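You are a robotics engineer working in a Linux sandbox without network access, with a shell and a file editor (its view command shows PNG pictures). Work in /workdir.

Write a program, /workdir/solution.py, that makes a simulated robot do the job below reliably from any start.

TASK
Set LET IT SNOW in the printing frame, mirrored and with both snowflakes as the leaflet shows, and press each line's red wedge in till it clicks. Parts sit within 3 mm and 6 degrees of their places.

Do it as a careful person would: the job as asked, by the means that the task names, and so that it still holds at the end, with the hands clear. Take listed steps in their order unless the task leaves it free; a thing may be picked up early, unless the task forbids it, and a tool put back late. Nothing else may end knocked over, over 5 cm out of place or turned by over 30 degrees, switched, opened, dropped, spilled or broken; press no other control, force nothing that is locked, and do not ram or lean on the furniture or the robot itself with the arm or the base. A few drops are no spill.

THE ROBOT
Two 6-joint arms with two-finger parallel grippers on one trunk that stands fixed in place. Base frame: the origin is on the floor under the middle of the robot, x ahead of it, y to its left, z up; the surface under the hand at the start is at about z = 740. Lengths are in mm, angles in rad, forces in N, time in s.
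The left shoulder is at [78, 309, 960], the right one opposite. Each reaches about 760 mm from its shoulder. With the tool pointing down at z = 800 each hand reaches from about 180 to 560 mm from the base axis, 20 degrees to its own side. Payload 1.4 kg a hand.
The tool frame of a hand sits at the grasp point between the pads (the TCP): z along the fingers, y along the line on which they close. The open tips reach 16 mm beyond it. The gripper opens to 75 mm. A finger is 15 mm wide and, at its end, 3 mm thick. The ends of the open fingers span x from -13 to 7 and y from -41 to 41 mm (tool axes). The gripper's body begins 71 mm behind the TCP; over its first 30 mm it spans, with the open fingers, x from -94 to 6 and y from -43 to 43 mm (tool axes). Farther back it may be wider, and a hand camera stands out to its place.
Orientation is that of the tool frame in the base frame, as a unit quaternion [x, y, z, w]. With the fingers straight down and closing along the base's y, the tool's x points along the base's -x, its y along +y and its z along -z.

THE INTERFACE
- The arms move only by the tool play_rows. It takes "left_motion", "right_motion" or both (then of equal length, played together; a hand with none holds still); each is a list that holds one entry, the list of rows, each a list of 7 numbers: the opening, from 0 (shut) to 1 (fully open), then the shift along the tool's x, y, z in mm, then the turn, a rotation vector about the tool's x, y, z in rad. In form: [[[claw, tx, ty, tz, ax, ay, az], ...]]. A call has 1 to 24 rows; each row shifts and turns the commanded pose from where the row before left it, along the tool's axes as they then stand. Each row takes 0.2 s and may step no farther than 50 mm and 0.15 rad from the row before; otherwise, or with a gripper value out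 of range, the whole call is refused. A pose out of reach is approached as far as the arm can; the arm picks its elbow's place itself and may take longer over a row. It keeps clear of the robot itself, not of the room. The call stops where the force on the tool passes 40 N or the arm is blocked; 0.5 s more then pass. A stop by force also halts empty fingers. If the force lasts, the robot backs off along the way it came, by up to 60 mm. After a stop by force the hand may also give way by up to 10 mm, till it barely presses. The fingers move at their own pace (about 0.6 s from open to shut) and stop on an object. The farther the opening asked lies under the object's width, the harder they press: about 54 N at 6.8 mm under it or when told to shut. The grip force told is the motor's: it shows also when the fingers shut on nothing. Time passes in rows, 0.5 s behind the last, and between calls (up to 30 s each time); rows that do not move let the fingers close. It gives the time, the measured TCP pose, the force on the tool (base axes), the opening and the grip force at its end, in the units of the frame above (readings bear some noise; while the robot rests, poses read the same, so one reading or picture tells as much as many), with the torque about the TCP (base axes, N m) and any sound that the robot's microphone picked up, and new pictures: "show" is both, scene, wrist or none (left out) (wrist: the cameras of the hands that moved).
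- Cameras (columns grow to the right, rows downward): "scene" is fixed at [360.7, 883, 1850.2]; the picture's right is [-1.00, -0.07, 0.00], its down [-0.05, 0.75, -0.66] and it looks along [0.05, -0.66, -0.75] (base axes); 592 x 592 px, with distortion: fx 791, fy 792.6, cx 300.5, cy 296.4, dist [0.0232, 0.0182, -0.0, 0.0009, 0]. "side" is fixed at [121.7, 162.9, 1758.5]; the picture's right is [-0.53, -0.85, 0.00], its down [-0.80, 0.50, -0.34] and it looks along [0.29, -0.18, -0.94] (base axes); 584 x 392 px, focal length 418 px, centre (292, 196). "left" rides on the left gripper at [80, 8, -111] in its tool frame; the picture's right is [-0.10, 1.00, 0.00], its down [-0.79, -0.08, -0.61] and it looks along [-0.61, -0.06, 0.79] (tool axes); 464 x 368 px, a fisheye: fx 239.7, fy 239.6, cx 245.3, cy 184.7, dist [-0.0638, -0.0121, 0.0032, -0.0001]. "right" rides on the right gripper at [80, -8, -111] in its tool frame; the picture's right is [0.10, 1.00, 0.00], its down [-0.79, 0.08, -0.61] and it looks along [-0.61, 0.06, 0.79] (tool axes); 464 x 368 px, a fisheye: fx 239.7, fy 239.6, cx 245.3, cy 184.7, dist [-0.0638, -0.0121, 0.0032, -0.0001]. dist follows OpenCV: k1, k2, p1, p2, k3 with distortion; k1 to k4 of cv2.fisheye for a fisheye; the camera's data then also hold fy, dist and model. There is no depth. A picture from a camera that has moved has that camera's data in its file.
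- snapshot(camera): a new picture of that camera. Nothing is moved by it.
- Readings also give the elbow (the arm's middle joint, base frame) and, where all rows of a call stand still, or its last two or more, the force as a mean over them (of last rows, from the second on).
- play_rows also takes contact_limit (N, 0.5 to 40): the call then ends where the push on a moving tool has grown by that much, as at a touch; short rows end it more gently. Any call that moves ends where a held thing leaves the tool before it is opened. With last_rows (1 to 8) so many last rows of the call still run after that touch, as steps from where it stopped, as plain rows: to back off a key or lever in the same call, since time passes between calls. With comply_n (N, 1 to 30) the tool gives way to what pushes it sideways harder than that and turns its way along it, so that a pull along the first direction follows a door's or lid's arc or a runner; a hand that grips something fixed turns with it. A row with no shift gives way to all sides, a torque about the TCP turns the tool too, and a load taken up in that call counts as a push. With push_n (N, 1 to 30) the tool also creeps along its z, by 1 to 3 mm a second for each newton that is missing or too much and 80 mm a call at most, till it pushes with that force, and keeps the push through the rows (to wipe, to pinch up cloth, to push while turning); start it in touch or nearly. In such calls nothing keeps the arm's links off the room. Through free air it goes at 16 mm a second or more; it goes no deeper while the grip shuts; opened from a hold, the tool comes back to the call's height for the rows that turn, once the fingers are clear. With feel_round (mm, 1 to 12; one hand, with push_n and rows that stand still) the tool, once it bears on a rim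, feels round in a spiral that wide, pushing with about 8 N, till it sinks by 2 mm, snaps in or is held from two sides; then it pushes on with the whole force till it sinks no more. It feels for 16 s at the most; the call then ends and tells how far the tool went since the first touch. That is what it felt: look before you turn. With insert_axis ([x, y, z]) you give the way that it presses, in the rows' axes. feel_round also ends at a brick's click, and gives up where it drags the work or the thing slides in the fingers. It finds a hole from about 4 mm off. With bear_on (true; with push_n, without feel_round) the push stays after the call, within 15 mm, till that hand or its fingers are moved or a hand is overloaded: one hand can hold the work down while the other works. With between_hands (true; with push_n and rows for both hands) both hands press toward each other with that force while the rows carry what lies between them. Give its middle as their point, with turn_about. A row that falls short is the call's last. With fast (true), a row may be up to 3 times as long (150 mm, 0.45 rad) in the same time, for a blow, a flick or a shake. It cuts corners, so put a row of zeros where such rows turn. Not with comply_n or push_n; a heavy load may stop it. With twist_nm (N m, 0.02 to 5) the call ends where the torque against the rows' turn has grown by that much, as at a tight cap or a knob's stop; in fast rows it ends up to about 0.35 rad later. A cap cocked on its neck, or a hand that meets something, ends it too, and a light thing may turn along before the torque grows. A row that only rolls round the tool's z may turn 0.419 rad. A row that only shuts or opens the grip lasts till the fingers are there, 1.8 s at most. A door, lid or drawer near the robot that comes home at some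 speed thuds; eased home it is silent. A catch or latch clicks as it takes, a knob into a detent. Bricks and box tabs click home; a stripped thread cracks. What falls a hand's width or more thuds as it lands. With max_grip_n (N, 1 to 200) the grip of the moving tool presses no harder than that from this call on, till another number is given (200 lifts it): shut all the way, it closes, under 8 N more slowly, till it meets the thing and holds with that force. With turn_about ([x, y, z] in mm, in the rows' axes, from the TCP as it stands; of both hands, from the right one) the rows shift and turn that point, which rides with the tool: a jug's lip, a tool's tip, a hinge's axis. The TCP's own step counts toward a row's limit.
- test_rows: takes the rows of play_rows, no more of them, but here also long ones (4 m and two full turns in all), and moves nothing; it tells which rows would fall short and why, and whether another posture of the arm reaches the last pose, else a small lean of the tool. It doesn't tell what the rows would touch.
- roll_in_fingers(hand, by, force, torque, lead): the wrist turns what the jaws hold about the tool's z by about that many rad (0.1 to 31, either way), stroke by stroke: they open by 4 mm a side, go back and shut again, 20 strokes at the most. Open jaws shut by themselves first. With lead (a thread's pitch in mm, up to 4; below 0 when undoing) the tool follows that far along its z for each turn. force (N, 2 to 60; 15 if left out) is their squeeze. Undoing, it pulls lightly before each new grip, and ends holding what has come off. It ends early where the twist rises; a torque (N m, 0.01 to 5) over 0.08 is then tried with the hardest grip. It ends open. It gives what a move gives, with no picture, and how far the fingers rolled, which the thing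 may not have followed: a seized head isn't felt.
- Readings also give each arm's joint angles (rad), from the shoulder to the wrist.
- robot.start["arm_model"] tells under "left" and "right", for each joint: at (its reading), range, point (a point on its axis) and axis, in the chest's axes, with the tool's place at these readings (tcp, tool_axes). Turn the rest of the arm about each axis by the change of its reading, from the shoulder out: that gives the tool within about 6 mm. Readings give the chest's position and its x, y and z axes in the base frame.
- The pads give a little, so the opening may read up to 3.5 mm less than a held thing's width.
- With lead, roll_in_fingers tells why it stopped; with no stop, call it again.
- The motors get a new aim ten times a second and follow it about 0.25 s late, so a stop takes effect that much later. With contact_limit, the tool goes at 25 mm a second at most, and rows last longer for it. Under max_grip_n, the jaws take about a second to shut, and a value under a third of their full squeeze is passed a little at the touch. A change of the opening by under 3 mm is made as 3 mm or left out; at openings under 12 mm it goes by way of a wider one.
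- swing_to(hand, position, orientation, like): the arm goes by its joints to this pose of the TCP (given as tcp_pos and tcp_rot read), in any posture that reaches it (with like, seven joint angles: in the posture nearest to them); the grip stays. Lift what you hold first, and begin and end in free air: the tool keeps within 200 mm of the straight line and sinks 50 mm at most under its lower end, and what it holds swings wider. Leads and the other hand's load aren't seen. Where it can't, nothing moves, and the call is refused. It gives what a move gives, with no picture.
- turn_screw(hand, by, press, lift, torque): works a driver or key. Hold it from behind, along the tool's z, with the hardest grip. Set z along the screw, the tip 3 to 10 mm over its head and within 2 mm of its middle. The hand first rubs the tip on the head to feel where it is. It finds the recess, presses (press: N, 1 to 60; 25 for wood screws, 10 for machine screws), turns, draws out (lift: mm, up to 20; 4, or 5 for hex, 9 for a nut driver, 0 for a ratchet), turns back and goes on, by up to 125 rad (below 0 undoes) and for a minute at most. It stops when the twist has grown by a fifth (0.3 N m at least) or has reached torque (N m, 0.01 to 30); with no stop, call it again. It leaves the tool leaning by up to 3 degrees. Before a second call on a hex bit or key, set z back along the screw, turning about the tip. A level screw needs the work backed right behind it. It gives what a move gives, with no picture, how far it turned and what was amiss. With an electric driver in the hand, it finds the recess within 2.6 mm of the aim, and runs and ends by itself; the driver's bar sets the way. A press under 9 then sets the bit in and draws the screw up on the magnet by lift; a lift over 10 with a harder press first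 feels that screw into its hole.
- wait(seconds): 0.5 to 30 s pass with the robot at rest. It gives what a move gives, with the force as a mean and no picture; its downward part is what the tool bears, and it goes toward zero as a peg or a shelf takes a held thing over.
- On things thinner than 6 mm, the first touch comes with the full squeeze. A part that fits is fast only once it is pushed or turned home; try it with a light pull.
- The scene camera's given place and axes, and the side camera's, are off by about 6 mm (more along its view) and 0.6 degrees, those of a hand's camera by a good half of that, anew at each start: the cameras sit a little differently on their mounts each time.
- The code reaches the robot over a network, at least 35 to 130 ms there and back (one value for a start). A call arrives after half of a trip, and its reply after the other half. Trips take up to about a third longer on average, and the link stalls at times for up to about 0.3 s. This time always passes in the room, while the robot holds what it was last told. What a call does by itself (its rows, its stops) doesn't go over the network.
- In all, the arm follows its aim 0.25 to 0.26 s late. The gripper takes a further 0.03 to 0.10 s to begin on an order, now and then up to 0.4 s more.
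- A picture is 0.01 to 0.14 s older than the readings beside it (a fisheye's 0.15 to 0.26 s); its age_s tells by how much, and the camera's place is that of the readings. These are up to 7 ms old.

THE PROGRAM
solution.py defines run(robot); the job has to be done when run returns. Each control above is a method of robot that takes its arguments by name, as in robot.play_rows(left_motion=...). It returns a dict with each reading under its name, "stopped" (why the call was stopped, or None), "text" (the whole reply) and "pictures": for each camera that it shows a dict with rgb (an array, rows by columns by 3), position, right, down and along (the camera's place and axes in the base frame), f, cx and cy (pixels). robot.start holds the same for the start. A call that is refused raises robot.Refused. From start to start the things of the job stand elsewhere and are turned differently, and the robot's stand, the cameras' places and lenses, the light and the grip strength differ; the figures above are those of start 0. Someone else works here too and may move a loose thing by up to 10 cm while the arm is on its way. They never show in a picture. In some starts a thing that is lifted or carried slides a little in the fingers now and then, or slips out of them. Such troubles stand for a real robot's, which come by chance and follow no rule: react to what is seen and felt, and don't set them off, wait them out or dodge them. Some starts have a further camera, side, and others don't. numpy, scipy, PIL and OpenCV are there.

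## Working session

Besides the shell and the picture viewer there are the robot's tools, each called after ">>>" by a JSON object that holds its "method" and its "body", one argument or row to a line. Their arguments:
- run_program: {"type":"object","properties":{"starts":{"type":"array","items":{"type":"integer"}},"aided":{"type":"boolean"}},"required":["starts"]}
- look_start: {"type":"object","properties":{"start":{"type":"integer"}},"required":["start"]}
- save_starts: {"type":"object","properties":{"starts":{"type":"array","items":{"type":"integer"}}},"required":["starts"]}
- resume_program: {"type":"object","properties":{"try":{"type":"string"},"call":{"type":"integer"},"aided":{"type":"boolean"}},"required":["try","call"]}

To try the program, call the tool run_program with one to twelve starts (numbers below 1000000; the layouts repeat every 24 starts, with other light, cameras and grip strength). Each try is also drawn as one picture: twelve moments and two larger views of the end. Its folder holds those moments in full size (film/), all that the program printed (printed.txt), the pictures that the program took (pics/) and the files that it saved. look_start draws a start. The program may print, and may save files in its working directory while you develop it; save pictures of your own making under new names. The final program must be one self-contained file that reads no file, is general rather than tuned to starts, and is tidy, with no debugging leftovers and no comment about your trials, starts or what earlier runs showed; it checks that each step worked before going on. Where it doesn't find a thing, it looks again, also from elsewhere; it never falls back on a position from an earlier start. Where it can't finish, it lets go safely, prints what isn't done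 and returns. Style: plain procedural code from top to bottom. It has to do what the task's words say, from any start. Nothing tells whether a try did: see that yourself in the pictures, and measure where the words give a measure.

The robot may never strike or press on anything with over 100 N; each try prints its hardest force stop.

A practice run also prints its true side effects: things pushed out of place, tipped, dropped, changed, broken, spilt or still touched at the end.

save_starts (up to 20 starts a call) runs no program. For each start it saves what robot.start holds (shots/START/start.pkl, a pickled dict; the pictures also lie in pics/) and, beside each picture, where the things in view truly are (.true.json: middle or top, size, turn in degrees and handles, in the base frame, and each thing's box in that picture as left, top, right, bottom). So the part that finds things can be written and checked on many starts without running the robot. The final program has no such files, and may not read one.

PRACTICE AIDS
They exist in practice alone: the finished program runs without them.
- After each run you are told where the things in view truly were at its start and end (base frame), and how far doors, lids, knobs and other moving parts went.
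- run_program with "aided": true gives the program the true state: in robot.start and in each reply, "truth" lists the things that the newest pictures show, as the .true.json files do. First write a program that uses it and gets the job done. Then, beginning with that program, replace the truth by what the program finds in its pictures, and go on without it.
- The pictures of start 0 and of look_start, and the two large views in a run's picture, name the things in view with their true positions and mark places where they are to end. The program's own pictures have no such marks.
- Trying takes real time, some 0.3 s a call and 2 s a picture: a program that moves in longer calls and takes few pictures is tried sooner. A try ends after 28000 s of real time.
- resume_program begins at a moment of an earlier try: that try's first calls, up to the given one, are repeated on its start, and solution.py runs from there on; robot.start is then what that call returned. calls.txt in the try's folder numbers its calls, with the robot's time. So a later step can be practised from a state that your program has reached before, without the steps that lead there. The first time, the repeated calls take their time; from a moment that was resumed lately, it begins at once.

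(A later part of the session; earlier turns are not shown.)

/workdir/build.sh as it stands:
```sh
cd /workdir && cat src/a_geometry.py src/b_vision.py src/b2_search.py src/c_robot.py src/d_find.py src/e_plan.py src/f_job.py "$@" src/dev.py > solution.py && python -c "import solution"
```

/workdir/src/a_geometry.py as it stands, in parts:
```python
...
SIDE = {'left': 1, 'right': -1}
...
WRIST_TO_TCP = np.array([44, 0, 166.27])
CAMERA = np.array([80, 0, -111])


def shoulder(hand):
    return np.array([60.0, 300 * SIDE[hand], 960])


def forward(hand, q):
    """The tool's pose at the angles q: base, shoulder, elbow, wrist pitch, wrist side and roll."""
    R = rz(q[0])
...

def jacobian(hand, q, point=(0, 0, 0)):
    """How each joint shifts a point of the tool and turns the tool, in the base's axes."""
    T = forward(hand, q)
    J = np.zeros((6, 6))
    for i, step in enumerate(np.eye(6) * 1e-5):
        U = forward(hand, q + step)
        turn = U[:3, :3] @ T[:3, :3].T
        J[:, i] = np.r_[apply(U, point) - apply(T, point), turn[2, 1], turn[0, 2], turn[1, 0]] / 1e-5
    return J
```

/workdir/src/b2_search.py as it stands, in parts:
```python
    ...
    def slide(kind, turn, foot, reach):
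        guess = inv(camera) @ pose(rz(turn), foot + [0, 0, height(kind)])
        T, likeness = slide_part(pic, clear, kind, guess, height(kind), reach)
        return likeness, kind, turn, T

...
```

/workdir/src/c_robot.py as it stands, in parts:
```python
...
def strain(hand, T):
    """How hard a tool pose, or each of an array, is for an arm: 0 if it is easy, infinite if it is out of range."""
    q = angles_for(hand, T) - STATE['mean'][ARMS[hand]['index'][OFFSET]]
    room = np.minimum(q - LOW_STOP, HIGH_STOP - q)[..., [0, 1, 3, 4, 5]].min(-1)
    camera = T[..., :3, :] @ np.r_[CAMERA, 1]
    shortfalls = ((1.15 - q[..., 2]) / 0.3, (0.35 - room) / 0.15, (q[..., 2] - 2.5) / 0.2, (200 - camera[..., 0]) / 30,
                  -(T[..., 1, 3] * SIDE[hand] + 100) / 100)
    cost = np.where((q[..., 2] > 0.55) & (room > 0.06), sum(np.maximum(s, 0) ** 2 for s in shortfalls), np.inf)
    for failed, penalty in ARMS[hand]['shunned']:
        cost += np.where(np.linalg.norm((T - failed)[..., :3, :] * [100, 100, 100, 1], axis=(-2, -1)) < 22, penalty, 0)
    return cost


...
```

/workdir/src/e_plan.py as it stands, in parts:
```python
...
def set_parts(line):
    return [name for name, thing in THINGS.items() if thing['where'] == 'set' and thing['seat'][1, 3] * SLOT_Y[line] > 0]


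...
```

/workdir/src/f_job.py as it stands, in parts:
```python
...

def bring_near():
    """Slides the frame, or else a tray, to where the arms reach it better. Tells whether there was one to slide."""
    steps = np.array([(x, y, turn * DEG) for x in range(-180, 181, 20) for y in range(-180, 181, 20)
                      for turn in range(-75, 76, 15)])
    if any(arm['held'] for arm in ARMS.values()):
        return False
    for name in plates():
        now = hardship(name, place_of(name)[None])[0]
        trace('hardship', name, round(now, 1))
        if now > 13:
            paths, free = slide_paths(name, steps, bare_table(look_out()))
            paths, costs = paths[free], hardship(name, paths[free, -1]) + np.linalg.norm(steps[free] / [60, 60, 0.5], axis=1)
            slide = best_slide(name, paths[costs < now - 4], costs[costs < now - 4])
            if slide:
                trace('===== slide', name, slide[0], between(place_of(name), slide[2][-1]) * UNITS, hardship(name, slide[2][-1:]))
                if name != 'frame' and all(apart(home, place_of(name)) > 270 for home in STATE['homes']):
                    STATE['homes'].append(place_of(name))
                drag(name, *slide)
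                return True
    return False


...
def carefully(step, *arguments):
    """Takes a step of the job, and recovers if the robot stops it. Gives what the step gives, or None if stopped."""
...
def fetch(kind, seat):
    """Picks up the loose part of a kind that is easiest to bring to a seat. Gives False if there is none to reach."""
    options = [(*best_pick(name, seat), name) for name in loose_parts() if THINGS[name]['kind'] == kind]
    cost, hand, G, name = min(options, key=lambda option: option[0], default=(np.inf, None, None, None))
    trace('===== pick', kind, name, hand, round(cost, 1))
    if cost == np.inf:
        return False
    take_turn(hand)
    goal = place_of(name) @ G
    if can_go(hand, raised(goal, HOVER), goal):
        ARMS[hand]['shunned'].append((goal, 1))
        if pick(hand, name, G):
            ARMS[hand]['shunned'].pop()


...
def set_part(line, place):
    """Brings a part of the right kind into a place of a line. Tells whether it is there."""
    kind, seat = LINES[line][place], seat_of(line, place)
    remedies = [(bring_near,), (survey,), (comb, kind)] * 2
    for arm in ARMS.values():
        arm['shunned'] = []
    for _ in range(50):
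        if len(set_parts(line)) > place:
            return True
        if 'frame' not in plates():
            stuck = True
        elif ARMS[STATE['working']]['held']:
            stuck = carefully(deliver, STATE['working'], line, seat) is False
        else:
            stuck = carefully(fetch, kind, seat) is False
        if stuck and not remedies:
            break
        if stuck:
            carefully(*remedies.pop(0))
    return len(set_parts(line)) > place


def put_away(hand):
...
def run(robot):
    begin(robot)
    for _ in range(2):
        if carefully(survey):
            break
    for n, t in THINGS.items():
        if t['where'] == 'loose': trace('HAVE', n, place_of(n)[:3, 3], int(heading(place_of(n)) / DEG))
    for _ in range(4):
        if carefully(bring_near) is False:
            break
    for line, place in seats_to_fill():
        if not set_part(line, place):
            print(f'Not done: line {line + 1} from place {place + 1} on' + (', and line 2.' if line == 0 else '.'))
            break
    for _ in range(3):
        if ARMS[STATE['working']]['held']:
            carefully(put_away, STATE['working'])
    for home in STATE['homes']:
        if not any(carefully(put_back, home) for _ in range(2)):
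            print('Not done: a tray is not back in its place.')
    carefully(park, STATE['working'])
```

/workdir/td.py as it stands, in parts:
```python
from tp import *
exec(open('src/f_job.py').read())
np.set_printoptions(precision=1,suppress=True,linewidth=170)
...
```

```bash
cd /workdir && python - <<'E'
import re
def sub(f,a,b,n=1):
    s=open(f).read();assert s.count(a)>=1,(f,a);open(f,'w').write(s.replace(a,b,n))
sub('src/a_geometry.py','''CAMERA = np.array([80, 0, -111])
''','''CAMERA = np.array([80, 0, -111])

# The front, half the length and the top of the shelf that carries the arms, and points of the tool that have to
# keep off it: on the fingers, the gripper's body, the camera and its line of sight.
SHELF = np.array([160, 420, 860])
HULL = np.array([(x, side * y, z) for side in (1, -1) for x, y, z in (
    (0, 25, 16), (6, 30, -13), (-25, 30, -13), (6, 43, -44), (-22, 43, -44), (-50, 43, -40), (-50, 14, -40),
    (-44, 43, -71), (-94, 43, -71), (-94, 14, -71), (100, 20, -100), (65, 20, -95), (45, 10, -62), (25, 10, -35))])
''')
sub('src/a_geometry.py','''def jacobian(hand, q''','''def shelf_room(T):
    """How far the tool keeps off the shelf on its way down to a pose, or to each of an array."""
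    near, room = T[..., 0, 3] < SHELF[0] + 150, np.full(T.shape[:-2], 99.0)
    points = T[near][:, :3] @ np.c_[HULL, np.ones(len(HULL))].T
    room[near] = (abs(points) - SHELF[:, None]).max(1).min(1)
    return room


def jacobian(hand, q''')
sub('src/c_robot.py','''    camera = T[..., :3, :] @ np.r_[CAMERA, 1]
    shortfalls = ((1.15 - q[..., 2]) / 0.3, (0.35 - room) / 0.15, (q[..., 2] - 2.5) / 0.2, (200 - camera[..., 0]) / 30,
                  -(T[..., 1, 3] * SIDE[hand] + 100) / 100)
    cost = np.where((q[..., 2] > 0.55) & (room > 0.06), sum(np.maximum(s, 0) ** 2 for s in shortfalls), np.inf)
''','''    camera, clearance = T[..., :3, :] @ np.r_[CAMERA, 1], shelf_room(T)
    shortfalls = ((1.15 - q[..., 2]) / 0.3, (0.35 - room) / 0.15, (q[..., 2] - 2.5) / 0.2, (200 - camera[..., 0]) / 30,
                  (35 - clearance) / 8, -(T[..., 1, 3] * SIDE[hand] + 100) / 100)
    possible = (q[..., 2] > 0.55) & (room > 0.06) & (clearance > 13)
    cost = np.where(possible, sum(np.maximum(s, 0) ** 2 for s in shortfalls), np.inf)
''')
sub('src/f_job.py','''def bring_near():
    """Slides the frame, or else a tray, to where the arms reach it better. Tells whether there was one to slide."""''','''def bring_near(bearable):
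    """Slides the frame or a tray whose hardship is over that to an easier place. Tells whether there was one."""''')
sub('src/f_job.py','if now > 13:','if now > bearable:')
sub('src/f_job.py','carefully(bring_near) is False','carefully(bring_near, 13) is False')
sub('src/f_job.py','''    remedies = [(bring_near,), (survey,), (comb, kind)] * 2
''','''    remedies = [(bring_near, 7), (survey,), (comb, kind)] * 2
''')
sub('src/f_job.py','''    for _ in range(50):
        if len''','''    for attempt in range(1, 60):
        if len''')
sub('src/f_job.py','''        if stuck:
            carefully(*remedies.pop(0))
''','''        if stuck:
            carefully(*remedies.pop(0))
        elif attempt % 5 == 0 and len(set_parts(line)) == place:
            carefully(bring_near, 7)
''')
sub('src/f_job.py',"ARMS[hand]['shunned'].append((goal, 1))","ARMS[hand]['shunned'].append((goal, 3))")
E
bash build.sh; cat td.py | head -60; grep -h hardship runs/019_*/trace.txt | awk '{print $3,$4,$5}' | tr '\n' ';'
```

```text
from tp import *
exec(open('src/f_job.py').read())
np.set_printoptions(precision=1,suppress=True,linewidth=170)
UNITS = np.array([1, 1, 1, 1 / DEG, 1 / DEG, 1 / DEG])
def trace(*a):
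    if a[0]!='hardship' or a[2]>3: print(*a,end='; ')
ims=[]
for s in map(int,sys.argv[1:]) if sys.argv[1:] else range(24):
    setup(s);st=lay.start(s);t0=time.time();print(s,end=': ')
    P=[(k,T) for k,T in lay.layout(s)[2]]
    for n in ('tray 1','tray 2'):
        Q=np.array([T[:3,3] for k,T in P if apart(T,place_of(n))<110]);Tn=place_of(n)
    V=[(p,camera_pose(p),np.ones(p['rgb'].shape[:2],np.uint8)) for k,p in st['pictures'].items() if k not in SIDE]
    look_out=lambda:V
    im=from_above(*V[0],MAP,CELLS,CELL)[0];im=np.clip(im/np.percentile(im,99),0,1)**.7*255;b=bare_table(V);im[b]=im[b]*.7+[0,60,0];im=cv2.resize(im.astype(np.uint8),None,fx=2,fy=2);did=[]
    def drag(name,hand,G,path):
        B=place_of(name);load={p:inv(B)@place_of(p) for p in cargo(name)};note(name,THINGS[name]['kind'],path[-1],(1,.01));did.append(1)
        for p,T in load.items(): note(p,THINGS[p]['kind'],path[-1]@T,(1,.01))
        px=lambda X:np.int32(((X-MAP)[...,:2]/CELL+CELLS//2)*2)
        for T,c in((B,(255,255,0)),(path[-1],(255,0,0))):
            cv2.polylines(im,[px(apply(T,rectangle(0,*(FRAME if name=='frame' else TRAY)[:2],0)))],True,c,1);cv2.polylines(im,[px(apply(T@G,[(0,-20,11),(0,20,11)]))],False,c,3)
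        print('tilt',int(np.arcsin(-G[2,0])/DEG),end='; ')
    for _ in range(4):
        if not bring_near(): break
    print(f'{time.time()-t0:.0f}s',flush=True)
    if did: o=np.ascontiguousarray(im.transpose(1,0,2)[::-1,::-1][100:500,150:650]);cv2.putText(o,str(s),(3,16),0,.6,(0,255,255));ims.append(o)
ims+=[ims[0]*0]*(-len(ims)%3)
cv2.imwrite('v/a.png',np.vstack([np.hstack(ims[i:i+3]) for i in range(0,len(ims),3)])[...,::-1])
frame 1.1 ;tray 1 0.0;tray 2 0.2;frame 1.4 ;tray 1 1.7;tray 2 0.8;frame 0.7 ;tray 1 0.0;tray 2 0.0;frame 0.3 ;tray 1 85.7;frame 0.3 ;tray 1 1.4;tray 2 0.0;frame 0.2 ;tray 1 0.0;tray 2 0.0;frame 0.6 ;tray 1 0.0;tray 2 0.0;frame 0.0 ;tray 1 0.6;tray 2 0.2;frame 8.6 ;tray 1 0.5;tray 2 0.2;frame 0.0 ;tray 1 64.9;frame 0.0 ;tray 1 1.2;tray 2 0.1;frame 5.8 ;tray 1 0.0;tray 2 0.0;frame 0.0 ;tray 1 104.9;frame 0.0 ;tray 1 2.6;tray 2 0.1;frame 0.3 ;tray 1 0.0;tray 2 0.0;
```

```bash
cd /workdir && python - <<'E'
def sub(f,a,b,n=1):
    s=open(f).read();assert s.count(a)>=1,(f,a);open(f,'w').write(s.replace(a,b,n))
sub('src/f_job.py','''        elif attempt % 5 == 0 and len(set_parts(line)) == place:
            carefully(bring_near, 7)''','''        elif attempt % 8 == 0 and len(set_parts(line)) == place:
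            carefully(bring_near, 10)''')
sub('td.py','bring_near()','bring_near(13)')
E
bash build.sh; cat tp.py | head -30; timeout 570 python td.py 13 11 4 17 18 19
```

```text
import os;os.environ['OMP_NUM_THREADS']='1'
import sys,time
exec(''.join(open(f'src/{f}.py').read() for f in ('a_geometry','b_vision','b2_search','c_robot','d_find','e_plan')))
import lay
def trace(*a): pass
def setup(s):
    class R: start=lay.start(s)
    begin(R);F,trays,parts=lay.layout(s)
    note('frame','frame',F,(1,.01))
    E=[T for k,T in parts if k=='E'][0];Rr=min([T for k,T in parts if k=='*'],key=lambda T:T[1,3])
    for n,T in (('tray 1',E),('tray 2',Rr)): note(n,'tray',levelled(T,749),(1,.01))
    for k,T in parts: note(k+str(len(THINGS)),k,T,(1,.01))
if __name__=='__main__':
  for s in map(int,sys.argv[1:]) if sys.argv[1:] else range(24):
    setup(s);out=[];t0=time.time()
    for line in (0,1):
        for place,kind in enumerate(LINES[line]):
            seat=seat_of(line,place);txt=''
            for leg in range(3):
                (cost,hand,G),name=min([(best_pick(n,seat),n) for n in loose_parts() if THINGS[n]['kind']==kind],key=lambda o:o[0][0])
                if leg==0: txt=f'{kind}{cost:.0f}'
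                if cost==np.inf: THINGS[name]['where']='gone';break
                txt+=hand[0].upper()+(f'{np.arcsin(-G[2,0])/DEG:.0f}' if abs(G[2,0])>.01 else '')+('x' if abs(G[1,1])<.5 else '')
                STATE['working']=hand;ARMS[hand].update(held=name,grip=inv(G));THINGS[name]['where']='held'
                c,T,side=best_delivery(hand,seat);ARMS[hand]['held']=None
                if side: THINGS[name].update(where='set',seat=T);break
                note(name,kind,T,(1,.01))
            out.append(txt)
    print(s,' '.join(out),f'{time.time()-t0:.0f}s',flush=True)
13: hardship tray 1 84.7; ===== slide tray 1 right [-42.4  67.8   0.    0.    0.  -45. ] [2.]; tilt 19; hardship tray 2 20.9; ===== slide tray 2 right [-3.  28.1  0.   0.   0.   0. ] [0.2]; tilt 0; 5s
11: hardship tray 1 43.4; ===== slide tray 1 right [-80.4  18.5   0.    0.    0.    0. ] [1.1]; tilt 0; 3s
4: hardship tray 1 85.1; ===== slide tray 1 right [-108.6  132.     0.     0.     0.    15. ] [1.4]; tilt 26; 3s
17: 0s
18: 0s
19: 0s
```

```bash
cd /workdir && timeout 570 python td.py
```

```text
0: hardship frame 9.4; 0s
1: 0s
2: 0s
3: 0s
4: hardship tray 1 85.1; ===== slide tray 1 right [-108.6  132.     0.     0.     0.    15. ] [1.4]; tilt 26; 3s
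5: 0s
6: 0s
7: 0s
8: hardship frame 9.9; 0s
9: 0s
10: hardship frame 6.2; 0s
11: hardship tray 1 43.4; ===== slide tray 1 right [-80.4  18.5   0.    0.    0.    0. ] [1.1]; tilt 0; 3s
12: hardship frame 5.0; 0s
13: hardship tray 1 84.7; ===== slide tray 1 right [-42.4  67.8   0.    0.    0.  -45. ] [2.]; tilt 19; hardship tray 2 20.9; ===== slide tray 2 right [-3.  28.1  0.   0.   0.   0. ] [0.2]; tilt 0; 7s
14: 0s
15: hardship frame 3.2; 0s
16: hardship frame 9.7; 0s
17: 0s
18: 0s
19: 0s
20: 0s
21: 0s
22: hardship frame 134.9; ===== slide frame left [-170.1  -16.2    0.     0.     0.     0. ] [0.9]; tilt 34; 3s
23: 0s
```

>>> {"method": "run_program", "body": {
  "starts": [61,85,59,63,64,65,66,67,68,69,70,71]
}}

```text
start 61: the program ran to its end; ended at 1345 s after 767 calls; force stops 0; side effects: none; picture: runs/020_start61/film.png
truly, at the start (base frame, mm): printing frame middle [403.0, -232.0, 748.0], turned -172.0 degrees; letter l block middle [320.0, -433.0, 756.0], turned -146.0 degrees; letter e block middle [680.0, -158.0, 756.0], turned 58.0 degrees; letter t block middle [191.0, -448.0, 756.0], turned -143.0 degrees; blank space block middle [597.0, -173.0, 754.0], turned -119.0 degrees; letter i block middle [764.0, -142.0, 756.0], turned -28.0 degrees; letter t block middle [236.0, -415.0, 756.0], turned -141.0 degrees; snowflake block middle [652.0, -206.0, 756.0], turned -122.0 degrees; letter s block middle [313.0, -518.0, 756.0], turned 34.0 degrees; letter n block middle [709.0, -110.0, 756.0], turned -124.0 degrees; letter o block middle [281.0, -381.0, 756.0], turned -145.0 degrees; letter w block middle [735.0, -190.0, 756.0], turned -30.0 degrees; snowflake block middle [274.0, -466.0, 756.0], turned -141.0 degrees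; locking wedge middle [267.0, -551.0, 754.0], turned -144.0 degrees; locking wedge middle [625.0, -125.0, 754.0], turned -121.0 degrees; letter h block middle [358.0, -484.0, 756.0], turned -144.0 degrees
truly, at the end (base frame, mm): printing frame middle [403.0, -232.0, 748.0], turned -172.0 degrees; letter l block middle [359.0, -262.0, 758.0], turned -172.0 degrees; letter e block middle [376.0, -260.0, 758.0], turned -172.0 degrees; letter t block middle [436.0, -252.0, 758.0], turned -173.0 degrees; blank space block middle [409.0, -256.0, 756.0], turned -172.0 degrees; letter i block middle [421.0, -254.0, 758.0], turned 8.0 degrees; letter t block middle [393.0, -258.0, 758.0], turned -172.0 degrees; snowflake block middle [443.0, -202.0, 758.0], turned -173.0 degrees; letter s block middle [359.0, -214.0, 758.0], turned 8.0 degrees; letter n block middle [378.0, -211.0, 758.0], turned -172.0 degrees; letter o block middle [397.0, -208.0, 758.0], turned -172.0 degrees; letter w block middle [420.0, -205.0, 758.0], turned -173.0 degrees; snowflake block middle [340.0, -216.0, 758.0], turned -172.0 degrees; locking wedge middle [454.0, -250.0, 756.0], turned -173.0 degrees; locking wedge middle [463.0, -200.0, 756.0], turned -173.0 degrees; shallow type tray middle [289.0, -481.0, 744.0], turned -144.0 degrees
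calls 767 cpu 316 {'snapshot': 292, 'test_rows': 140, 'play_rows': 870}

start 85: the program ran to its end; ended at 1018 s after 606 calls; force stops 0; side effects: none; picture: runs/020_start85/film.png
truly, at the start (base frame, mm): printing frame middle [403.0, -232.0, 748.0], turned -172.0 degrees; letter l block middle [320.0, -433.0, 756.0], turned -146.0 degrees; letter e block middle [680.0, -158.0, 756.0], turned 58.0 degrees; letter t block middle [191.0, -448.0, 756.0], turned -143.0 degrees; blank space block middle [597.0, -173.0, 754.0], turned -119.0 degrees; letter i block middle [764.0, -142.0, 756.0], turned -28.0 degrees; letter t block middle [237.0, -415.0, 756.0], turned -141.0 degrees; snowflake block middle [652.0, -206.0, 756.0], turned -122.0 degrees; letter s block middle [313.0, -517.0, 756.0], turned 34.0 degrees; letter n block middle [709.0, -109.0, 756.0], turned -124.0 degrees; letter o block middle [282.0, -381.0, 756.0], turned -145.0 degrees; letter w block middle [735.0, -190.0, 756.0], turned -30.0 degrees; snowflake block middle [275.0, -466.0, 756.0], turned -141.0 degrees; locking wedge middle [268.0, -551.0, 754.0], turned -144.0 degrees; locking wedge middle [625.0, -125.0, 754.0], turned -121.0 degrees; shallow type tray middle [275.0, -466.0, 744.0], turned -144.0 degrees
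truly, at the end (base frame, mm): printing frame middle [403.0, -232.0, 748.0], turned -172.0 degrees; letter l block middle [359.0, -262.0, 758.0], turned -172.0 degrees; letter e block middle [376.0, -260.0, 758.0], turned -172.0 degrees; letter t block middle [436.0, -252.0, 758.0], turned -172.0 degrees; blank space block middle [409.0, -256.0, 756.0], turned -172.0 degrees; letter i block middle [421.0, -254.0, 758.0], turned 8.0 degrees; letter t block middle [393.0, -258.0, 758.0], turned -172.0 degrees; snowflake block middle [443.0, -202.0, 758.0], turned -172.0 degrees; letter s block middle [360.0, -214.0, 758.0], turned 8.0 degrees; letter n block middle [378.0, -211.0, 758.0], turned -172.0 degrees; letter o block middle [397.0, -209.0, 758.0], turned -172.0 degrees; letter w block middle [420.0, -205.0, 758.0], turned -172.0 degrees; snowflake block middle [340.0, -216.0, 758.0], turned -172.0 degrees; locking wedge middle [454.0, -249.0, 756.0], turned 8.0 degrees; locking wedge middle [463.0, -200.0, 756.0], turned -173.0 degrees; shallow type tray middle [275.0, -466.0, 744.0], turned -144.0 degrees
calls 606 cpu 171 {'test_rows': 68, 'snapshot': 245, 'play_rows': 790}

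start 59: the program ran to its end; ended at 1007 s after 577 calls; force stops 0; side effects: none; picture: runs/020_start59/film.png
truly, at the start (base frame, mm): printing frame middle [384.0, -220.0, 748.0], turned 105.0 degrees; letter l block middle [332.0, -407.0, 756.0], turned -146.0 degrees; letter e block middle [620.0, -88.0, 756.0], turned 27.0 degrees; letter t block middle [204.0, -422.0, 756.0], turned -143.0 degrees; blank space block middle [540.0, -59.0, 754.0], turned -149.0 degrees; letter i block middle [700.0, -116.0, 756.0], turned -58.0 degrees; letter t block middle [249.0, -389.0, 756.0], turned -141.0 degrees; snowflake block middle [571.0, -115.0, 756.0], turned -153.0 degrees; letter s block middle [325.0, -492.0, 756.0], turned 34.0 degrees; letter n block middle [669.0, -61.0, 756.0], turned -154.0 degrees; letter o block middle [294.0, -355.0, 756.0], turned -145.0 degrees; letter w block middle [651.0, -144.0, 756.0], turned -60.0 degrees; snowflake block middle [287.0, -440.0, 756.0], turned -141.0 degrees; locking wedge middle [280.0, -525.0, 754.0], turned -143.0 degrees; locking wedge middle [589.0, -32.0, 754.0], turned -151.0 degrees; shallow type tray middle [287.0, -440.0, 744.0], turned -143.0 degrees
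truly, at the end (base frame, mm): printing frame middle [384.0, -220.0, 748.0], turned 105.0 degrees; letter l block middle [349.0, -180.0, 758.0], turned 105.0 degrees; letter e block middle [353.0, -196.0, 758.0], turned 105.0 degrees; letter t block middle [369.0, -256.0, 758.0], turned 104.0 degrees; blank space block middle [362.0, -228.0, 756.0], turned 105.0 degrees; letter i block middle [365.0, -240.0, 758.0], turned 104.0 degrees; letter t block middle [358.0, -213.0, 758.0], turned 105.0 degrees; snowflake block middle [419.0, -256.0, 758.0], turned 105.0 degrees; letter s block middle [397.0, -174.0, 758.0], turned -75.0 degrees; letter n block middle [402.0, -192.0, 758.0], turned -75.0 degrees; letter o block middle [407.0, -211.0, 758.0], turned 105.0 degrees; letter w block middle [413.0, -233.0, 758.0], turned 105.0 degrees; snowflake block middle [392.0, -155.0, 758.0], turned 105.0 degrees; locking wedge middle [373.0, -272.0, 756.0], turned 105.0 degrees; locking wedge middle [424.0, -276.0, 756.0], turned 105.0 degrees; shallow type tray middle [287.0, -440.0, 744.0], turned -143.0 degrees
calls 577 cpu 156 {'test_rows': 67, 'play_rows': 771, 'snapshot': 226}

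start 63: the program ran to its end; ended at 948 s after 520 calls; force stops 0; side effects: none; picture: runs/020_start63/film.png
truly, at the start (base frame, mm): printing frame middle [490.0, 27.0, 748.0], turned 89.0 degrees; letter l block middle [501.0, -180.0, 756.0], turned -100.0 degrees; letter e block middle [574.0, 289.0, 756.0], turned 65.0 degrees; letter t block middle [423.0, -283.0, 756.0], turned -97.0 degrees; blank space block middle [493.0, 263.0, 754.0], turned -111.0 degrees; letter i block middle [655.0, 315.0, 756.0], turned -20.0 degrees; letter t block middle [431.0, -227.0, 756.0], turned -95.0 degrees; snowflake block middle [552.0, 238.0, 756.0], turned -115.0 degrees; letter s block middle [557.0, -244.0, 756.0], turned 80.0 degrees; letter n block middle [596.0, 341.0, 756.0], turned -116.0 degrees; letter o block middle [438.0, -172.0, 756.0], turned -99.0 degrees; letter w block middle [633.0, 264.0, 756.0], turned -23.0 degrees; snowflake block middle [494.0, -235.0, 756.0], turned -95.0 degrees; locking wedge middle [550.0, -299.0, 754.0], turned -97.0 degrees; locking wedge middle [515.0, 315.0, 754.0], turned -113.0 degrees; snowman hat middle [405.0, 655.0, 746.0], turned -90.0 degrees
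truly, at the end (base frame, mm): printing frame middle [490.0, 27.0, 748.0], turned 89.0 degrees; letter l block middle [466.0, 74.0, 758.0], turned 89.0 degrees; letter e block middle [466.0, 58.0, 758.0], turned 89.0 degrees; letter t block middle [466.0, 40.0, 758.0], turned 89.0 degrees; blank space block middle [466.0, 25.0, 756.0], turned 89.0 degrees; letter i block middle [466.0, 12.0, 758.0], turned -91.0 degrees; letter t block middle [465.0, -3.0, 758.0], turned 89.0 degrees; snowflake block middle [515.0, 87.0, 758.0], turned 89.0 degrees; letter s block middle [515.0, 67.0, 758.0], turned 89.0 degrees; letter n block middle [514.0, 49.0, 758.0], turned 89.0 degrees; letter o block middle [514.0, 29.0, 758.0], turned -91.0 degrees; letter w block middle [514.0, 6.0, 758.0], turned 89.0 degrees; snowflake block middle [513.0, -18.0, 758.0], turned -91.0 degrees; locking wedge middle [465.0, -21.0, 756.0], turned -91.0 degrees; locking wedge middle [513.0, -38.0, 756.0], turned 89.0 degrees; shallow type tray middle [494.0, -235.0, 744.0], turned -97.0 degrees
calls 520 cpu 128 {'snapshot': 205, 'test_rows': 39, 'play_rows': 746}

start 64: the program ran to its end; ended at 891 s after 504 calls; force stops 0; side effects: none; picture: runs/020_start64/film.png
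truly, at the start (base frame, mm): printing frame middle [566.0, -56.0, 748.0], turned -180.0 degrees; letter l block middle [471.0, -223.0, 756.0], turned -88.0 degrees; letter e block middle [449.0, 148.0, 756.0], turned 104.0 degrees; letter t block middle [417.0, -341.0, 756.0], turned -85.0 degrees; blank space block middle [402.0, 77.0, 754.0], turned -72.0 degrees; letter i block middle [495.0, 219.0, 756.0], turned 19.0 degrees; letter t block middle [412.0, -285.0, 756.0], turned -83.0 degrees; snowflake block middle [464.0, 94.0, 756.0], turned -76.0 degrees; letter s block middle [540.0, -273.0, 756.0], turned 92.0 degrees; letter n block middle [433.0, 202.0, 756.0], turned -77.0 degrees; letter o block middle [407.0, -229.0, 756.0], turned -86.0 degrees; letter w block middle [510.0, 165.0, 756.0], turned 17.0 degrees; snowflake block middle [476.0, -279.0, 756.0], turned -82.0 degrees; locking wedge middle [545.0, -329.0, 754.0], turned -85.0 degrees; locking wedge middle [387.0, 131.0, 754.0], turned -74.0 degrees; shallow type tray middle [476.0, -279.0, 744.0], turned -85.0 degrees
truly, at the end (base frame, mm): printing frame middle [566.0, -56.0, 748.0], turned -180.0 degrees; letter l block middle [519.0, -80.0, 758.0], turned -180.0 degrees; letter e block middle [536.0, -80.0, 758.0], turned -180.0 degrees; letter t block middle [596.0, -80.0, 758.0], turned -180.0 degrees; blank space block middle [569.0, -80.0, 756.0], turned -180.0 degrees; letter i block middle [581.0, -80.0, 758.0], turned 0.0 degrees; letter t block middle [553.0, -80.0, 758.0], turned -180.0 degrees; snowflake block middle [610.0, -32.0, 758.0], turned -180.0 degrees; letter s block middle [525.0, -32.0, 758.0], turned -180.0 degrees; letter n block middle [544.0, -32.0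, 758.0], turned 0.0 degrees; letter o block middle [563.0, -32.0, 758.0], turned -180.0 degrees; letter w block middle [586.0, -32.0, 758.0], turned -180.0 degrees; snowflake block middle [506.0, -32.0, 758.0], turned -180.0 degrees; locking wedge middle [614.0, -80.0, 756.0], turned 0.0 degrees; locking wedge middle [630.0, -32.0, 756.0], turned 180.0 degrees; gate post middle [485.0, 435.0, 772.0], turned -90.0 degrees
calls 504 cpu 128 {'snapshot': 199, 'swing_to': 1, 'play_rows': 713, 'test_rows': 41}

start 65: the program ran to its end; ended at 790 s after 440 calls; force stops 0; side effects: none; picture: runs/020_start65/film.png
truly, at the start (base frame, mm): printing frame middle [303.0, -25.0, 748.0], turned -172.0 degrees; letter l block middle [429.0, -197.0, 756.0], turned -100.0 degrees; letter e block middle [369.0, 257.0, 756.0], turned 85.0 degrees; letter t block middle [351.0, -299.0, 756.0], turned -97.0 degrees; blank space block middle [302.0, 205.0, 754.0], turned -91.0 degrees; letter i block middle [437.0, 309.0, 756.0], turned 0.0 degrees; letter t block middle [358.0, -244.0, 756.0], turned -95.0 degrees; snowflake block middle [366.0, 201.0, 756.0], turned -95.0 degrees; letter s block middle [485.0, -260.0, 756.0], turned 80.0 degrees; letter n block middle [373.0, 312.0, 756.0], turned -96.0 degrees; letter o block middle [365.0, -188.0, 756.0], turned -99.0 degrees; letter w block middle [433.0, 253.0, 756.0], turned -3.0 degrees; snowflake block middle [421.0, -252.0, 756.0], turned -95.0 degrees; locking wedge middle [478.0, -316.0, 754.0], turned -97.0 degrees; locking wedge middle [305.0, 260.0, 754.0], turned -93.0 degrees; shallow type tray middle [421.0, -252.0, 744.0], turned -97.0 degrees
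truly, at the end (base frame, mm): printing frame middle [303.0, -25.0, 748.0], turned -172.0 degrees; letter l block middle [260.0, -56.0, 758.0], turned -172.0 degrees; letter e block middle [276.0, -53.0, 758.0], turned -172.0 degrees; letter t block middle [337.0, -45.0, 758.0], turned -172.0 degrees; blank space block middle [309.0, -49.0, 756.0], turned 8.0 degrees; letter i block middle [322.0, -47.0, 758.0], turned 8.0 degrees; letter t block middle [293.0, -51.0, 758.0], turned -172.0 degrees; snowflake block middle [344.0, 5.0, 758.0], turned -172.0 degrees; letter s block middle [259.0, -8.0, 758.0], turned -172.0 degrees; letter n block middle [278.0, -5.0, 758.0], turned -172.0 degrees; letter o block middle [297.0, -2.0, 758.0], turned -172.0 degrees; letter w block middle [320.0, 1.0, 758.0], turned -172.0 degrees; snowflake block middle [240.0, -10.0, 758.0], turned -172.0 degrees; locking wedge middle [354.0, -42.0, 756.0], turned -173.0 degrees; locking wedge middle [363.0, 7.0, 756.0], turned -171.0 degrees; gate post middle [385.0, 535.0, 772.0], turned -90.0 degrees
calls 440 cpu 119 {'test_rows': 47, 'play_rows': 625, 'snapshot': 198}

start 66: the program ran to its end; ended at 783 s after 434 calls; force stops 0; side effects: none; picture: runs/020_start66/film.png
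truly, at the start (base frame, mm): printing frame middle [373.0, -8.0, 748.0], turned -22.0 degrees; letter l block middle [314.0, -222.0, 756.0], turned -99.0 degrees; letter e block middle [347.0, 210.0, 756.0], turned 94.0 degrees; letter t block middle [239.0, -328.0, 756.0], turned -95.0 degrees; blank space block middle [289.0, 147.0, 754.0], turned -82.0 degrees; letter i block middle [404.0, 272.0, 756.0], turned 9.0 degrees; letter t block middle [245.0, -272.0, 756.0], turned -93.0 degrees; snowflake block middle [353.0, 154.0, 756.0], turned -85.0 degrees; letter s block middle [372.0, -285.0, 756.0], turned 81.0 degrees; letter n block middle [341.0, 265.0, 756.0], turned -87.0 degrees; letter o block middle [250.0, -216.0, 756.0], turned -97.0 degrees; letter w block middle [410.0, 217.0, 756.0], turned 7.0 degrees; snowflake block middle [309.0, -278.0, 756.0], turned -93.0 degrees; locking wedge middle [367.0, -340.0, 754.0], turned -96.0 degrees; locking wedge middle [283.0, 203.0, 754.0], turned -84.0 degrees; letter h block middle [378.0, -229.0, 756.0], turned -96.0 degrees
truly, at the end (base frame, mm): printing frame middle [373.0, -8.0, 748.0], turned -22.0 degrees; letter l block middle [426.0, -3.0, 758.0], turned -22.0 degrees; letter e block middle [411.0, 4.0, 758.0], turned -22.0 degrees; letter t block middle [354.0, 26.0, 758.0], turned -22.0 degrees; blank space block middle [380.0, 15.0, 756.0], turned -22.0 degrees; letter i block middle [368.0, 21.0, 758.0], turned -21.0 degrees; letter t block middle [395.0, 10.0, 758.0], turned -22.0 degrees; snowflake block middle [324.0, -14.0, 758.0], turned -22.0 degrees; letter s block middle [403.0, -45.0, 758.0], turned -22.0 degrees; letter n block middle [385.0, -38.0, 758.0], turned -22.0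 degrees; letter o block middle [367.0, -31.0, 758.0], turned 158.0 degrees; letter w block middle [346.0, -22.0, 758.0], turned -22.0 degrees; snowflake block middle [421.0, -52.0, 758.0], turned 158.0 degrees; locking wedge middle [338.0, 32.0, 756.0], turned -22.0 degrees; locking wedge middle [305.0, -6.0, 756.0], turned -22.0 degrees; gate post middle [385.0, 485.0, 772.0], turned -90.0 degrees
calls 434 cpu 113 {'snapshot': 198, 'test_rows': 44, 'play_rows': 625}

start 67: the program ran to its end; ended at 807 s after 463 calls; force stops 0; side effects: none; picture: runs/020_start67/film.png
truly, at the start (base frame, mm): printing frame middle [396.0, -56.0, 748.0], turned -177.0 degrees; letter l block middle [440.0, -210.0, 756.0], turned -106.0 degrees; letter e block middle [368.0, 158.0, 756.0], turned 86.0 degrees; letter t block middle [352.0, -305.0, 756.0], turned -103.0 degrees; blank space block middle [302.0, 105.0, 754.0], turned -90.0 degrees; letter i block middle [434.0, 212.0, 756.0], turned 1.0 degrees; letter t block middle [365.0, -250.0, 756.0], turned -101.0 degrees; snowflake block middle [366.0, 102.0, 756.0], turned -94.0 degrees; letter s block middle [490.0, -279.0, 756.0], turned 74.0 degrees; letter n block middle [371.0, 214.0, 756.0], turned -95.0 degrees; letter o block middle [378.0, -196.0, 756.0], turned -104.0 degrees; letter w block middle [432.0, 156.0, 756.0], turned -1.0 degrees; snowflake block middle [427.0, -265.0, 756.0], turned -101.0 degrees; locking wedge middle [477.0, -334.0, 754.0], turned -103.0 degrees; locking wedge middle [304.0, 161.0, 754.0], turned -92.0 degrees; letter a block middle [430.0, 100.0, 756.0], turned -90.0 degrees
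truly, at the end (base frame, mm): printing frame middle [396.0, -56.0, 748.0], turned -177.0 degrees; letter l block middle [350.0, -83.0, 758.0], turned -177.0 degrees; letter e block middle [366.0, -81.0, 758.0], turned -177.0 degrees; letter t block middle [427.0, -79.0, 758.0], turned -177.0 degrees; blank space block middle [399.0, -80.0, 756.0], turned -177.0 degrees; letter i block middle [412.0, -79.0, 758.0], turned 3.0 degrees; letter t block middle [384.0, -81.0, 758.0], turned -177.0 degrees; snowflake block middle [438.0, -30.0, 758.0], turned -177.0 degrees; letter s block middle [354.0, -34.0, 758.0], turned 3.0 degrees; letter n block middle [372.0, -33.0, 758.0], turned -177.0 degrees; letter o block middle [391.0, -32.0, 758.0], turned -177.0 degrees; letter w block middle [414.0, -31.0, 758.0], turned -177.0 degrees; snowflake block middle [334.0, -35.0, 758.0], turned -177.0 degrees; locking wedge middle [445.0, -78.0, 756.0], turned -177.0 degrees; locking wedge middle [458.0, -29.0, 756.0], turned 4.0 degrees; gate post middle [385.0, 435.0, 772.0], turned -90.0 degrees
calls 463 cpu 106 {'snapshot': 192, 'play_rows': 651, 'test_rows': 39}

start 68: the program ran to its end; ended at 980 s after 537 calls; force stops 0; side effects: none; picture: runs/020_start68/film.png
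truly, at the start (base frame, mm): printing frame middle [472.0, -23.0, 748.0], turned -145.0 degrees; letter l block middle [452.0, -219.0, 756.0], turned -69.0 degrees; letter e block middle [409.0, 234.0, 756.0], turned 119.0 degrees; letter t block middle [439.0, -347.0, 756.0], turned -66.0 degrees; blank space block middle [382.0, 153.0, 754.0], turned -57.0 degrees; letter i block middle [435.0, 315.0, 756.0], turned 34.0 degrees; letter t block middle [416.0, -296.0, 756.0], turned -64.0 degrees; snowflake block middle [437.0, 186.0, 756.0], turned -61.0 degrees; letter s block middle [533.0, -244.0, 756.0], turned 111.0 degrees; letter n block middle [380.0, 282.0, 756.0], turned -62.0 degrees; letter o block middle [393.0, -244.0, 756.0], turned -68.0 degrees; letter w block middle [464.0, 267.0, 756.0], turned 31.0 degrees; snowflake block middle [475.0, -270.0, 756.0], turned -64.0 degrees; locking wedge middle [556.0, -295.0, 754.0], turned -66.0 degrees; locking wedge middle [354.0, 202.0, 754.0], turned -59.0 degrees; shallow type tray middle [475.0, -270.0, 744.0], turned -66.0 degrees
truly, at the end (base frame, mm): printing frame middle [472.0, -23.0, 748.0], turned -145.0 degrees; letter l block middle [447.0, -70.0, 758.0], turned -145.0 degrees; letter e block middle [461.0, -61.0, 758.0], turned -145.0 degrees; letter t block middle [510.0, -26.0, 758.0], turned -145.0 degrees; blank space block middle [488.0, -42.0, 756.0], turned -145.0 degrees; letter i block middle [498.0, -35.0, 758.0], turned 35.0 degrees; letter t block middle [475.0, -51.0, 758.0], turned -145.0 degrees; snowflake block middle [494.0, 22.0, 758.0], turned -145.0 degrees; letter s block middle [425.0, -27.0, 758.0], turned -145.0 degrees; letter n block middle [440.0,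 -16.0, 758.0], turned -145.0 degrees; letter o block middle [456.0, -6.0, 758.0], turned 35.0 degrees; letter w block middle [475.0, 8.0, 758.0], turned -145.0 degrees; snowflake block middle [409.0, -38.0, 758.0], turned 35.0 degrees; locking wedge middle [525.0, -16.0, 756.0], turned 35.0 degrees; locking wedge middle [511.0, 33.0, 756.0], turned -144.0 degrees; gate post middle [435.0, 485.0, 772.0], turned -90.0 degrees
calls 537 cpu 125 {'play_rows': 770, 'test_rows': 47, 'snapshot': 224}

start 69: the program ran to its end; ended at 753 s after 441 calls; force stops 0; side effects: none; picture: runs/020_start69/film.png
truly, at the start (base frame, mm): printing frame middle [413.0, -26.0, 748.0], turned -4.0 degrees; letter l block middle [359.0, -222.0, 756.0], turned -63.0 degrees; letter e block middle [343.0, 211.0, 756.0], turned 64.0 degrees; letter t block middle [359.0, -351.0, 756.0], turned -60.0 degrees; blank space block middle [261.0, 186.0, 754.0], turned -112.0 degrees; letter i block middle [424.0, 235.0, 756.0], turned -22.0 degrees; letter t block middle [331.0, -302.0, 756.0], turned -58.0 degrees; snowflake block middle [319.0, 160.0, 756.0], turned -116.0 degrees; letter s block middle [443.0, -239.0, 756.0], turned 117.0 degrees; letter n block middle [366.0, 262.0, 756.0], turned -117.0 degrees; letter o block middle [304.0, -254.0, 756.0], turned -62.0 degrees; letter w block middle [401.0, 184.0, 756.0], turned -24.0 degrees; snowflake block middle [387.0, -271.0, 756.0], turned -58.0 degrees; locking wedge middle [470.0, -288.0, 754.0], turned -60.0 degrees; locking wedge middle [284.0, 237.0, 754.0], turned -115.0 degrees; letter a block middle [377.0, 133.0, 756.0], turned -113.0 degrees
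truly, at the end (base frame, mm): printing frame middle [413.0, -26.0, 748.0], turned -4.0 degrees; letter l block middle [462.0, -6.0, 758.0], turned -4.0 degrees; letter e block middle [446.0, -4.0, 758.0], turned -4.0 degrees; letter t block middle [386.0, 1.0, 758.0], turned -4.0 degrees; blank space block middle [413.0, -1.0, 756.0], turned 176.0 degrees; letter i block middle [401.0, 0.0, 758.0], turned -4.0 degrees; letter t block middle [428.0, -3.0, 758.0], turned -4.0 degrees; snowflake block middle [367.0, -46.0, 758.0], turned 175.0 degrees; letter s block middle [452.0, -53.0, 758.0], turned 176.0 degrees; letter n block middle [434.0, -52.0, 758.0], turned 176.0 degrees; letter o block middle [415.0, -50.0, 758.0], turned -4.0 degrees; letter w block middle [392.0, -48.0, 758.0], turned -4.0 degrees; snowflake block middle [472.0, -55.0, 758.0], turned -4.0 degrees; locking wedge middle [368.0, 2.0, 756.0], turned -5.0 degrees; locking wedge middle [348.0, -45.0, 756.0], turned 176.0 degrees; gate post middle [385.0, 485.0, 772.0], turned -90.0 degrees
calls 441 cpu 110 {'play_rows': 614, 'snapshot': 185, 'test_rows': 42}

start 70: the program ran to its end; ended at 1030 s after 601 calls; force stops 0; side effects: none; picture: runs/020_start70/film.png
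truly, at the start (base frame, mm): printing frame middle [646.0, 35.0, 748.0], turned -26.0 degrees; letter l block middle [520.0, -162.0, 756.0], turned -68.0 degrees; letter e block middle [575.0, 288.0, 756.0], turned 90.0 degrees; letter t block middle [509.0, -290.0, 756.0], turned -65.0 degrees; blank space block middle [513.0, 229.0, 754.0], turned -86.0 degrees; letter i block middle [637.0, 346.0, 756.0], turned 5.0 degrees; letter t block middle [486.0, -240.0, 756.0], turned -63.0 degrees; snowflake block middle [577.0, 232.0, 756.0], turned -90.0 degrees; letter s block middle [602.0, -186.0, 756.0], turned 112.0 degrees; letter n block middle [573.0, 344.0, 756.0], turned -91.0 degrees; letter o block middle [462.0, -189.0, 756.0], turned -66.0 degrees; letter w block middle [639.0, 290.0, 756.0], turned 3.0 degrees; snowflake block middle [544.0, -213.0, 756.0], turned -63.0 degrees; locking wedge middle [625.0, -236.0, 754.0], turned -65.0 degrees; locking wedge middle [511.0, 285.0, 754.0], turned -88.0 degrees; shallow type tray middle [544.0, -213.0, 744.0], turned -65.0 degrees
truly, at the end (base frame, mm): printing frame middle [555.0, 29.0, 748.0], turned -25.0 degrees; letter l block middle [608.0, 30.0, 758.0], turned -25.0 degrees; letter e block middle [593.0, 37.0, 758.0], turned -25.0 degrees; letter t block middle [537.0, 63.0, 758.0], turned -25.0 degrees; blank space block middle [563.0, 52.0, 756.0], turned 155.0 degrees; letter i block middle [551.0, 56.0, 758.0], turned -25.0 degrees; letter t block middle [577.0, 44.0, 758.0], turned -25.0 degrees; snowflake block middle [600.0, -18.0, 758.0], turned -25.0 degrees; letter s block middle [582.0, -10.0, 758.0], turned 155.0 degrees; letter n block middle [565.0, -2.0, 758.0], turned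 155.0 degrees; letter o block middle [548.0, 6.0, 758.0], turned 155.0 degrees; letter w block middle [527.0, 15.0, 758.0], turned -25.0 degrees; snowflake block middle [505.0, 26.0, 758.0], turned -25.0 degrees; locking wedge middle [487.0, 34.0, 756.0], turned -25.0 degrees; locking wedge middle [522.0, 71.0, 756.0], turned 155.0 degrees; shallow type tray middle [575.0, 288.0, 744.0], turned -88.0 degrees
calls 601 cpu 159 {'snapshot': 233, 'test_rows': 56, 'play_rows': 789}

start 71: the program ran to its end; ended at 780 s after 447 calls; force stops 0; side effects: none; picture: runs/020_start71/film.png
truly, at the start (base frame, mm): printing frame middle [357.0, -60.0, 748.0], turned 177.0 degrees; letter l block middle [435.0, -284.0, 756.0], turned -112.0 degrees; letter e block middle [416.0, 159.0, 756.0], turned 101.0 degrees; letter t block middle [338.0, -369.0, 756.0], turned -109.0 degrees; blank space block middle [366.0, 90.0, 754.0], turned -75.0 degrees; letter i block middle [467.0, 227.0, 756.0], turned 15.0 degrees; letter t block middle [356.0, -316.0, 756.0], turned -106.0 degrees; snowflake block middle [429.0, 104.0, 756.0], turned -79.0 degrees; letter s block middle [477.0, -357.0, 756.0], turned 68.0 degrees; letter n block middle [404.0, 214.0, 756.0], turned -80.0 degrees; letter o block middle [374.0, -263.0, 756.0], turned -110.0 degrees; letter w block middle [479.0, 173.0, 756.0], turned 13.0 degrees; snowflake block middle [417.0, -337.0, 756.0], turned -106.0 degrees; locking wedge middle [459.0, -410.0, 754.0], turned -109.0 degrees; locking wedge middle [354.0, 145.0, 754.0], turned -78.0 degrees; shallow type tray middle [417.0, -337.0, 744.0], turned -109.0 degrees
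truly, at the end (base frame, mm): printing frame middle [357.0, -60.0, 748.0], turned 177.0 degrees; letter l block middle [308.0, -81.0, 758.0], turned 177.0 degrees; letter e block middle [325.0, -82.0, 758.0], turned 177.0 degrees; letter t block middle [385.0, -86.0, 758.0], turned 177.0 degrees; blank space block middle [358.0, -84.0, 756.0], turned -3.0 degrees; letter i block middle [370.0, -85.0, 758.0], turned -3.0 degrees; letter t block middle [342.0, -83.0, 758.0], turned 177.0 degrees; snowflake block middle [402.0, -38.0, 758.0], turned -3.0 degrees; letter s block middle [317.0, -34.0, 758.0], turned 177.0 degrees; letter n block middle [336.0, -35.0, 758.0], turned -3.0 degrees; letter o block middle [355.0, -36.0, 758.0], turned 177.0 degrees; letter w block middle [378.0, -37.0, 758.0], turned 177.0 degrees; snowflake block middle [298.0, -33.0, 758.0], turned 177.0 degrees; locking wedge middle [403.0, -87.0, 756.0], turned 177.0 degrees; locking wedge middle [422.0, -40.0, 756.0], turned -3.0 degrees; gate post middle [435.0, 435.0, 772.0], turned -90.0 degrees
calls 447 cpu 129 {'snapshot': 202, 'play_rows': 632, 'test_rows': 46}
```

```bash
cd /workdir && cat sb.sh && bash sb.sh 020 2>&1 | cut -c1-260 | head -90
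```

```text
for d in runs/$1_*; do echo -n "$d picks $(grep -c '===== pick' $d/trace.txt): "
grep -E "RETRY|STOP|REPLY|SLID|UNSEEN|Trace|Error|dragged|= slide|= back|None None" $d/trace.txt | sed -e 's/===== //' -e 's/  */ /g' -e "s/REPLY None//" -e "s/\['heard: snap'\]/snap/" -e 's/hand would fall short.*/short/' | cut -c1-90 | head -${2:-24} | tr '\n' ';'; echo; done
runs/020_start59 picks 16: [72] slide tray 1 right [-79.65 21.35 0. 0. 0. 0. ] [1.69];[84] dragged 3.2 [-0.3 0.8 -1.4] [ 5.12 -0.29 1.98 -0.29 -1.09 -0.01];[318]  snap;[530]  snap;[534] back tray 1 [80.82 18.51 0.01];[563] dragged 3.2 [-3.1 -1. -0.5] [-1.61 -0
runs/020_start61 picks 26: [73] slide tray 1 right [-65.51 30.14 0. 0. 0. -45. ] [3.18];[84] dragged 3.1 [-0.9 -1.1 -0.6] [ 1.68 2.18 0.15 -0.22 -0.05 0.81];[429] slide tray 2 right [ 4.72 -27.89 0. 0. 0. 0. ] [0.19];[440] dragged 3.1 [-1.8 1.6 -0.2] [-0.46 2.
runs/020_start63 picks 17: [281]  snap;[514]  snap;
runs/020_start64 picks 17: [281]  snap;[498] REPLY stopped in row 6 (right hand): the arm was blocked; the commanded pose is now ;
runs/020_start65 picks 15: [239]  snap;[435]  snap;
runs/020_start66 picks 14: [242]  snap;[429]  snap;
runs/020_start67 picks 15: [238]  snap;[457]  snap;
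runs/020_start68 picks 19: [350]  snap;[531]  snap;
runs/020_start69 picks 14: [241]  snap;[435]  snap;
runs/020_start70 picks 21: [123] SLID 1.5;[343]  snap;[595]  snap;
runs/020_start71 picks 16: [233]  snap;[441]  snap;
runs/020_start85 picks 18: [73] slide tray 1 right [-65.4 30.39 0. 0. 0. -45. ] [3.16];[85] dragged 3.0 [-0.2 1. -0.8] [ 1.72 0.71 0.47 -0.09 -0.04 0.76];[322] SLID 1.9;[335]  snap;[559]  snap;[563] back tray 1 [58.39 39.84 0.78];[592] dragged 3.0 [-1.7 -0.8 0
```

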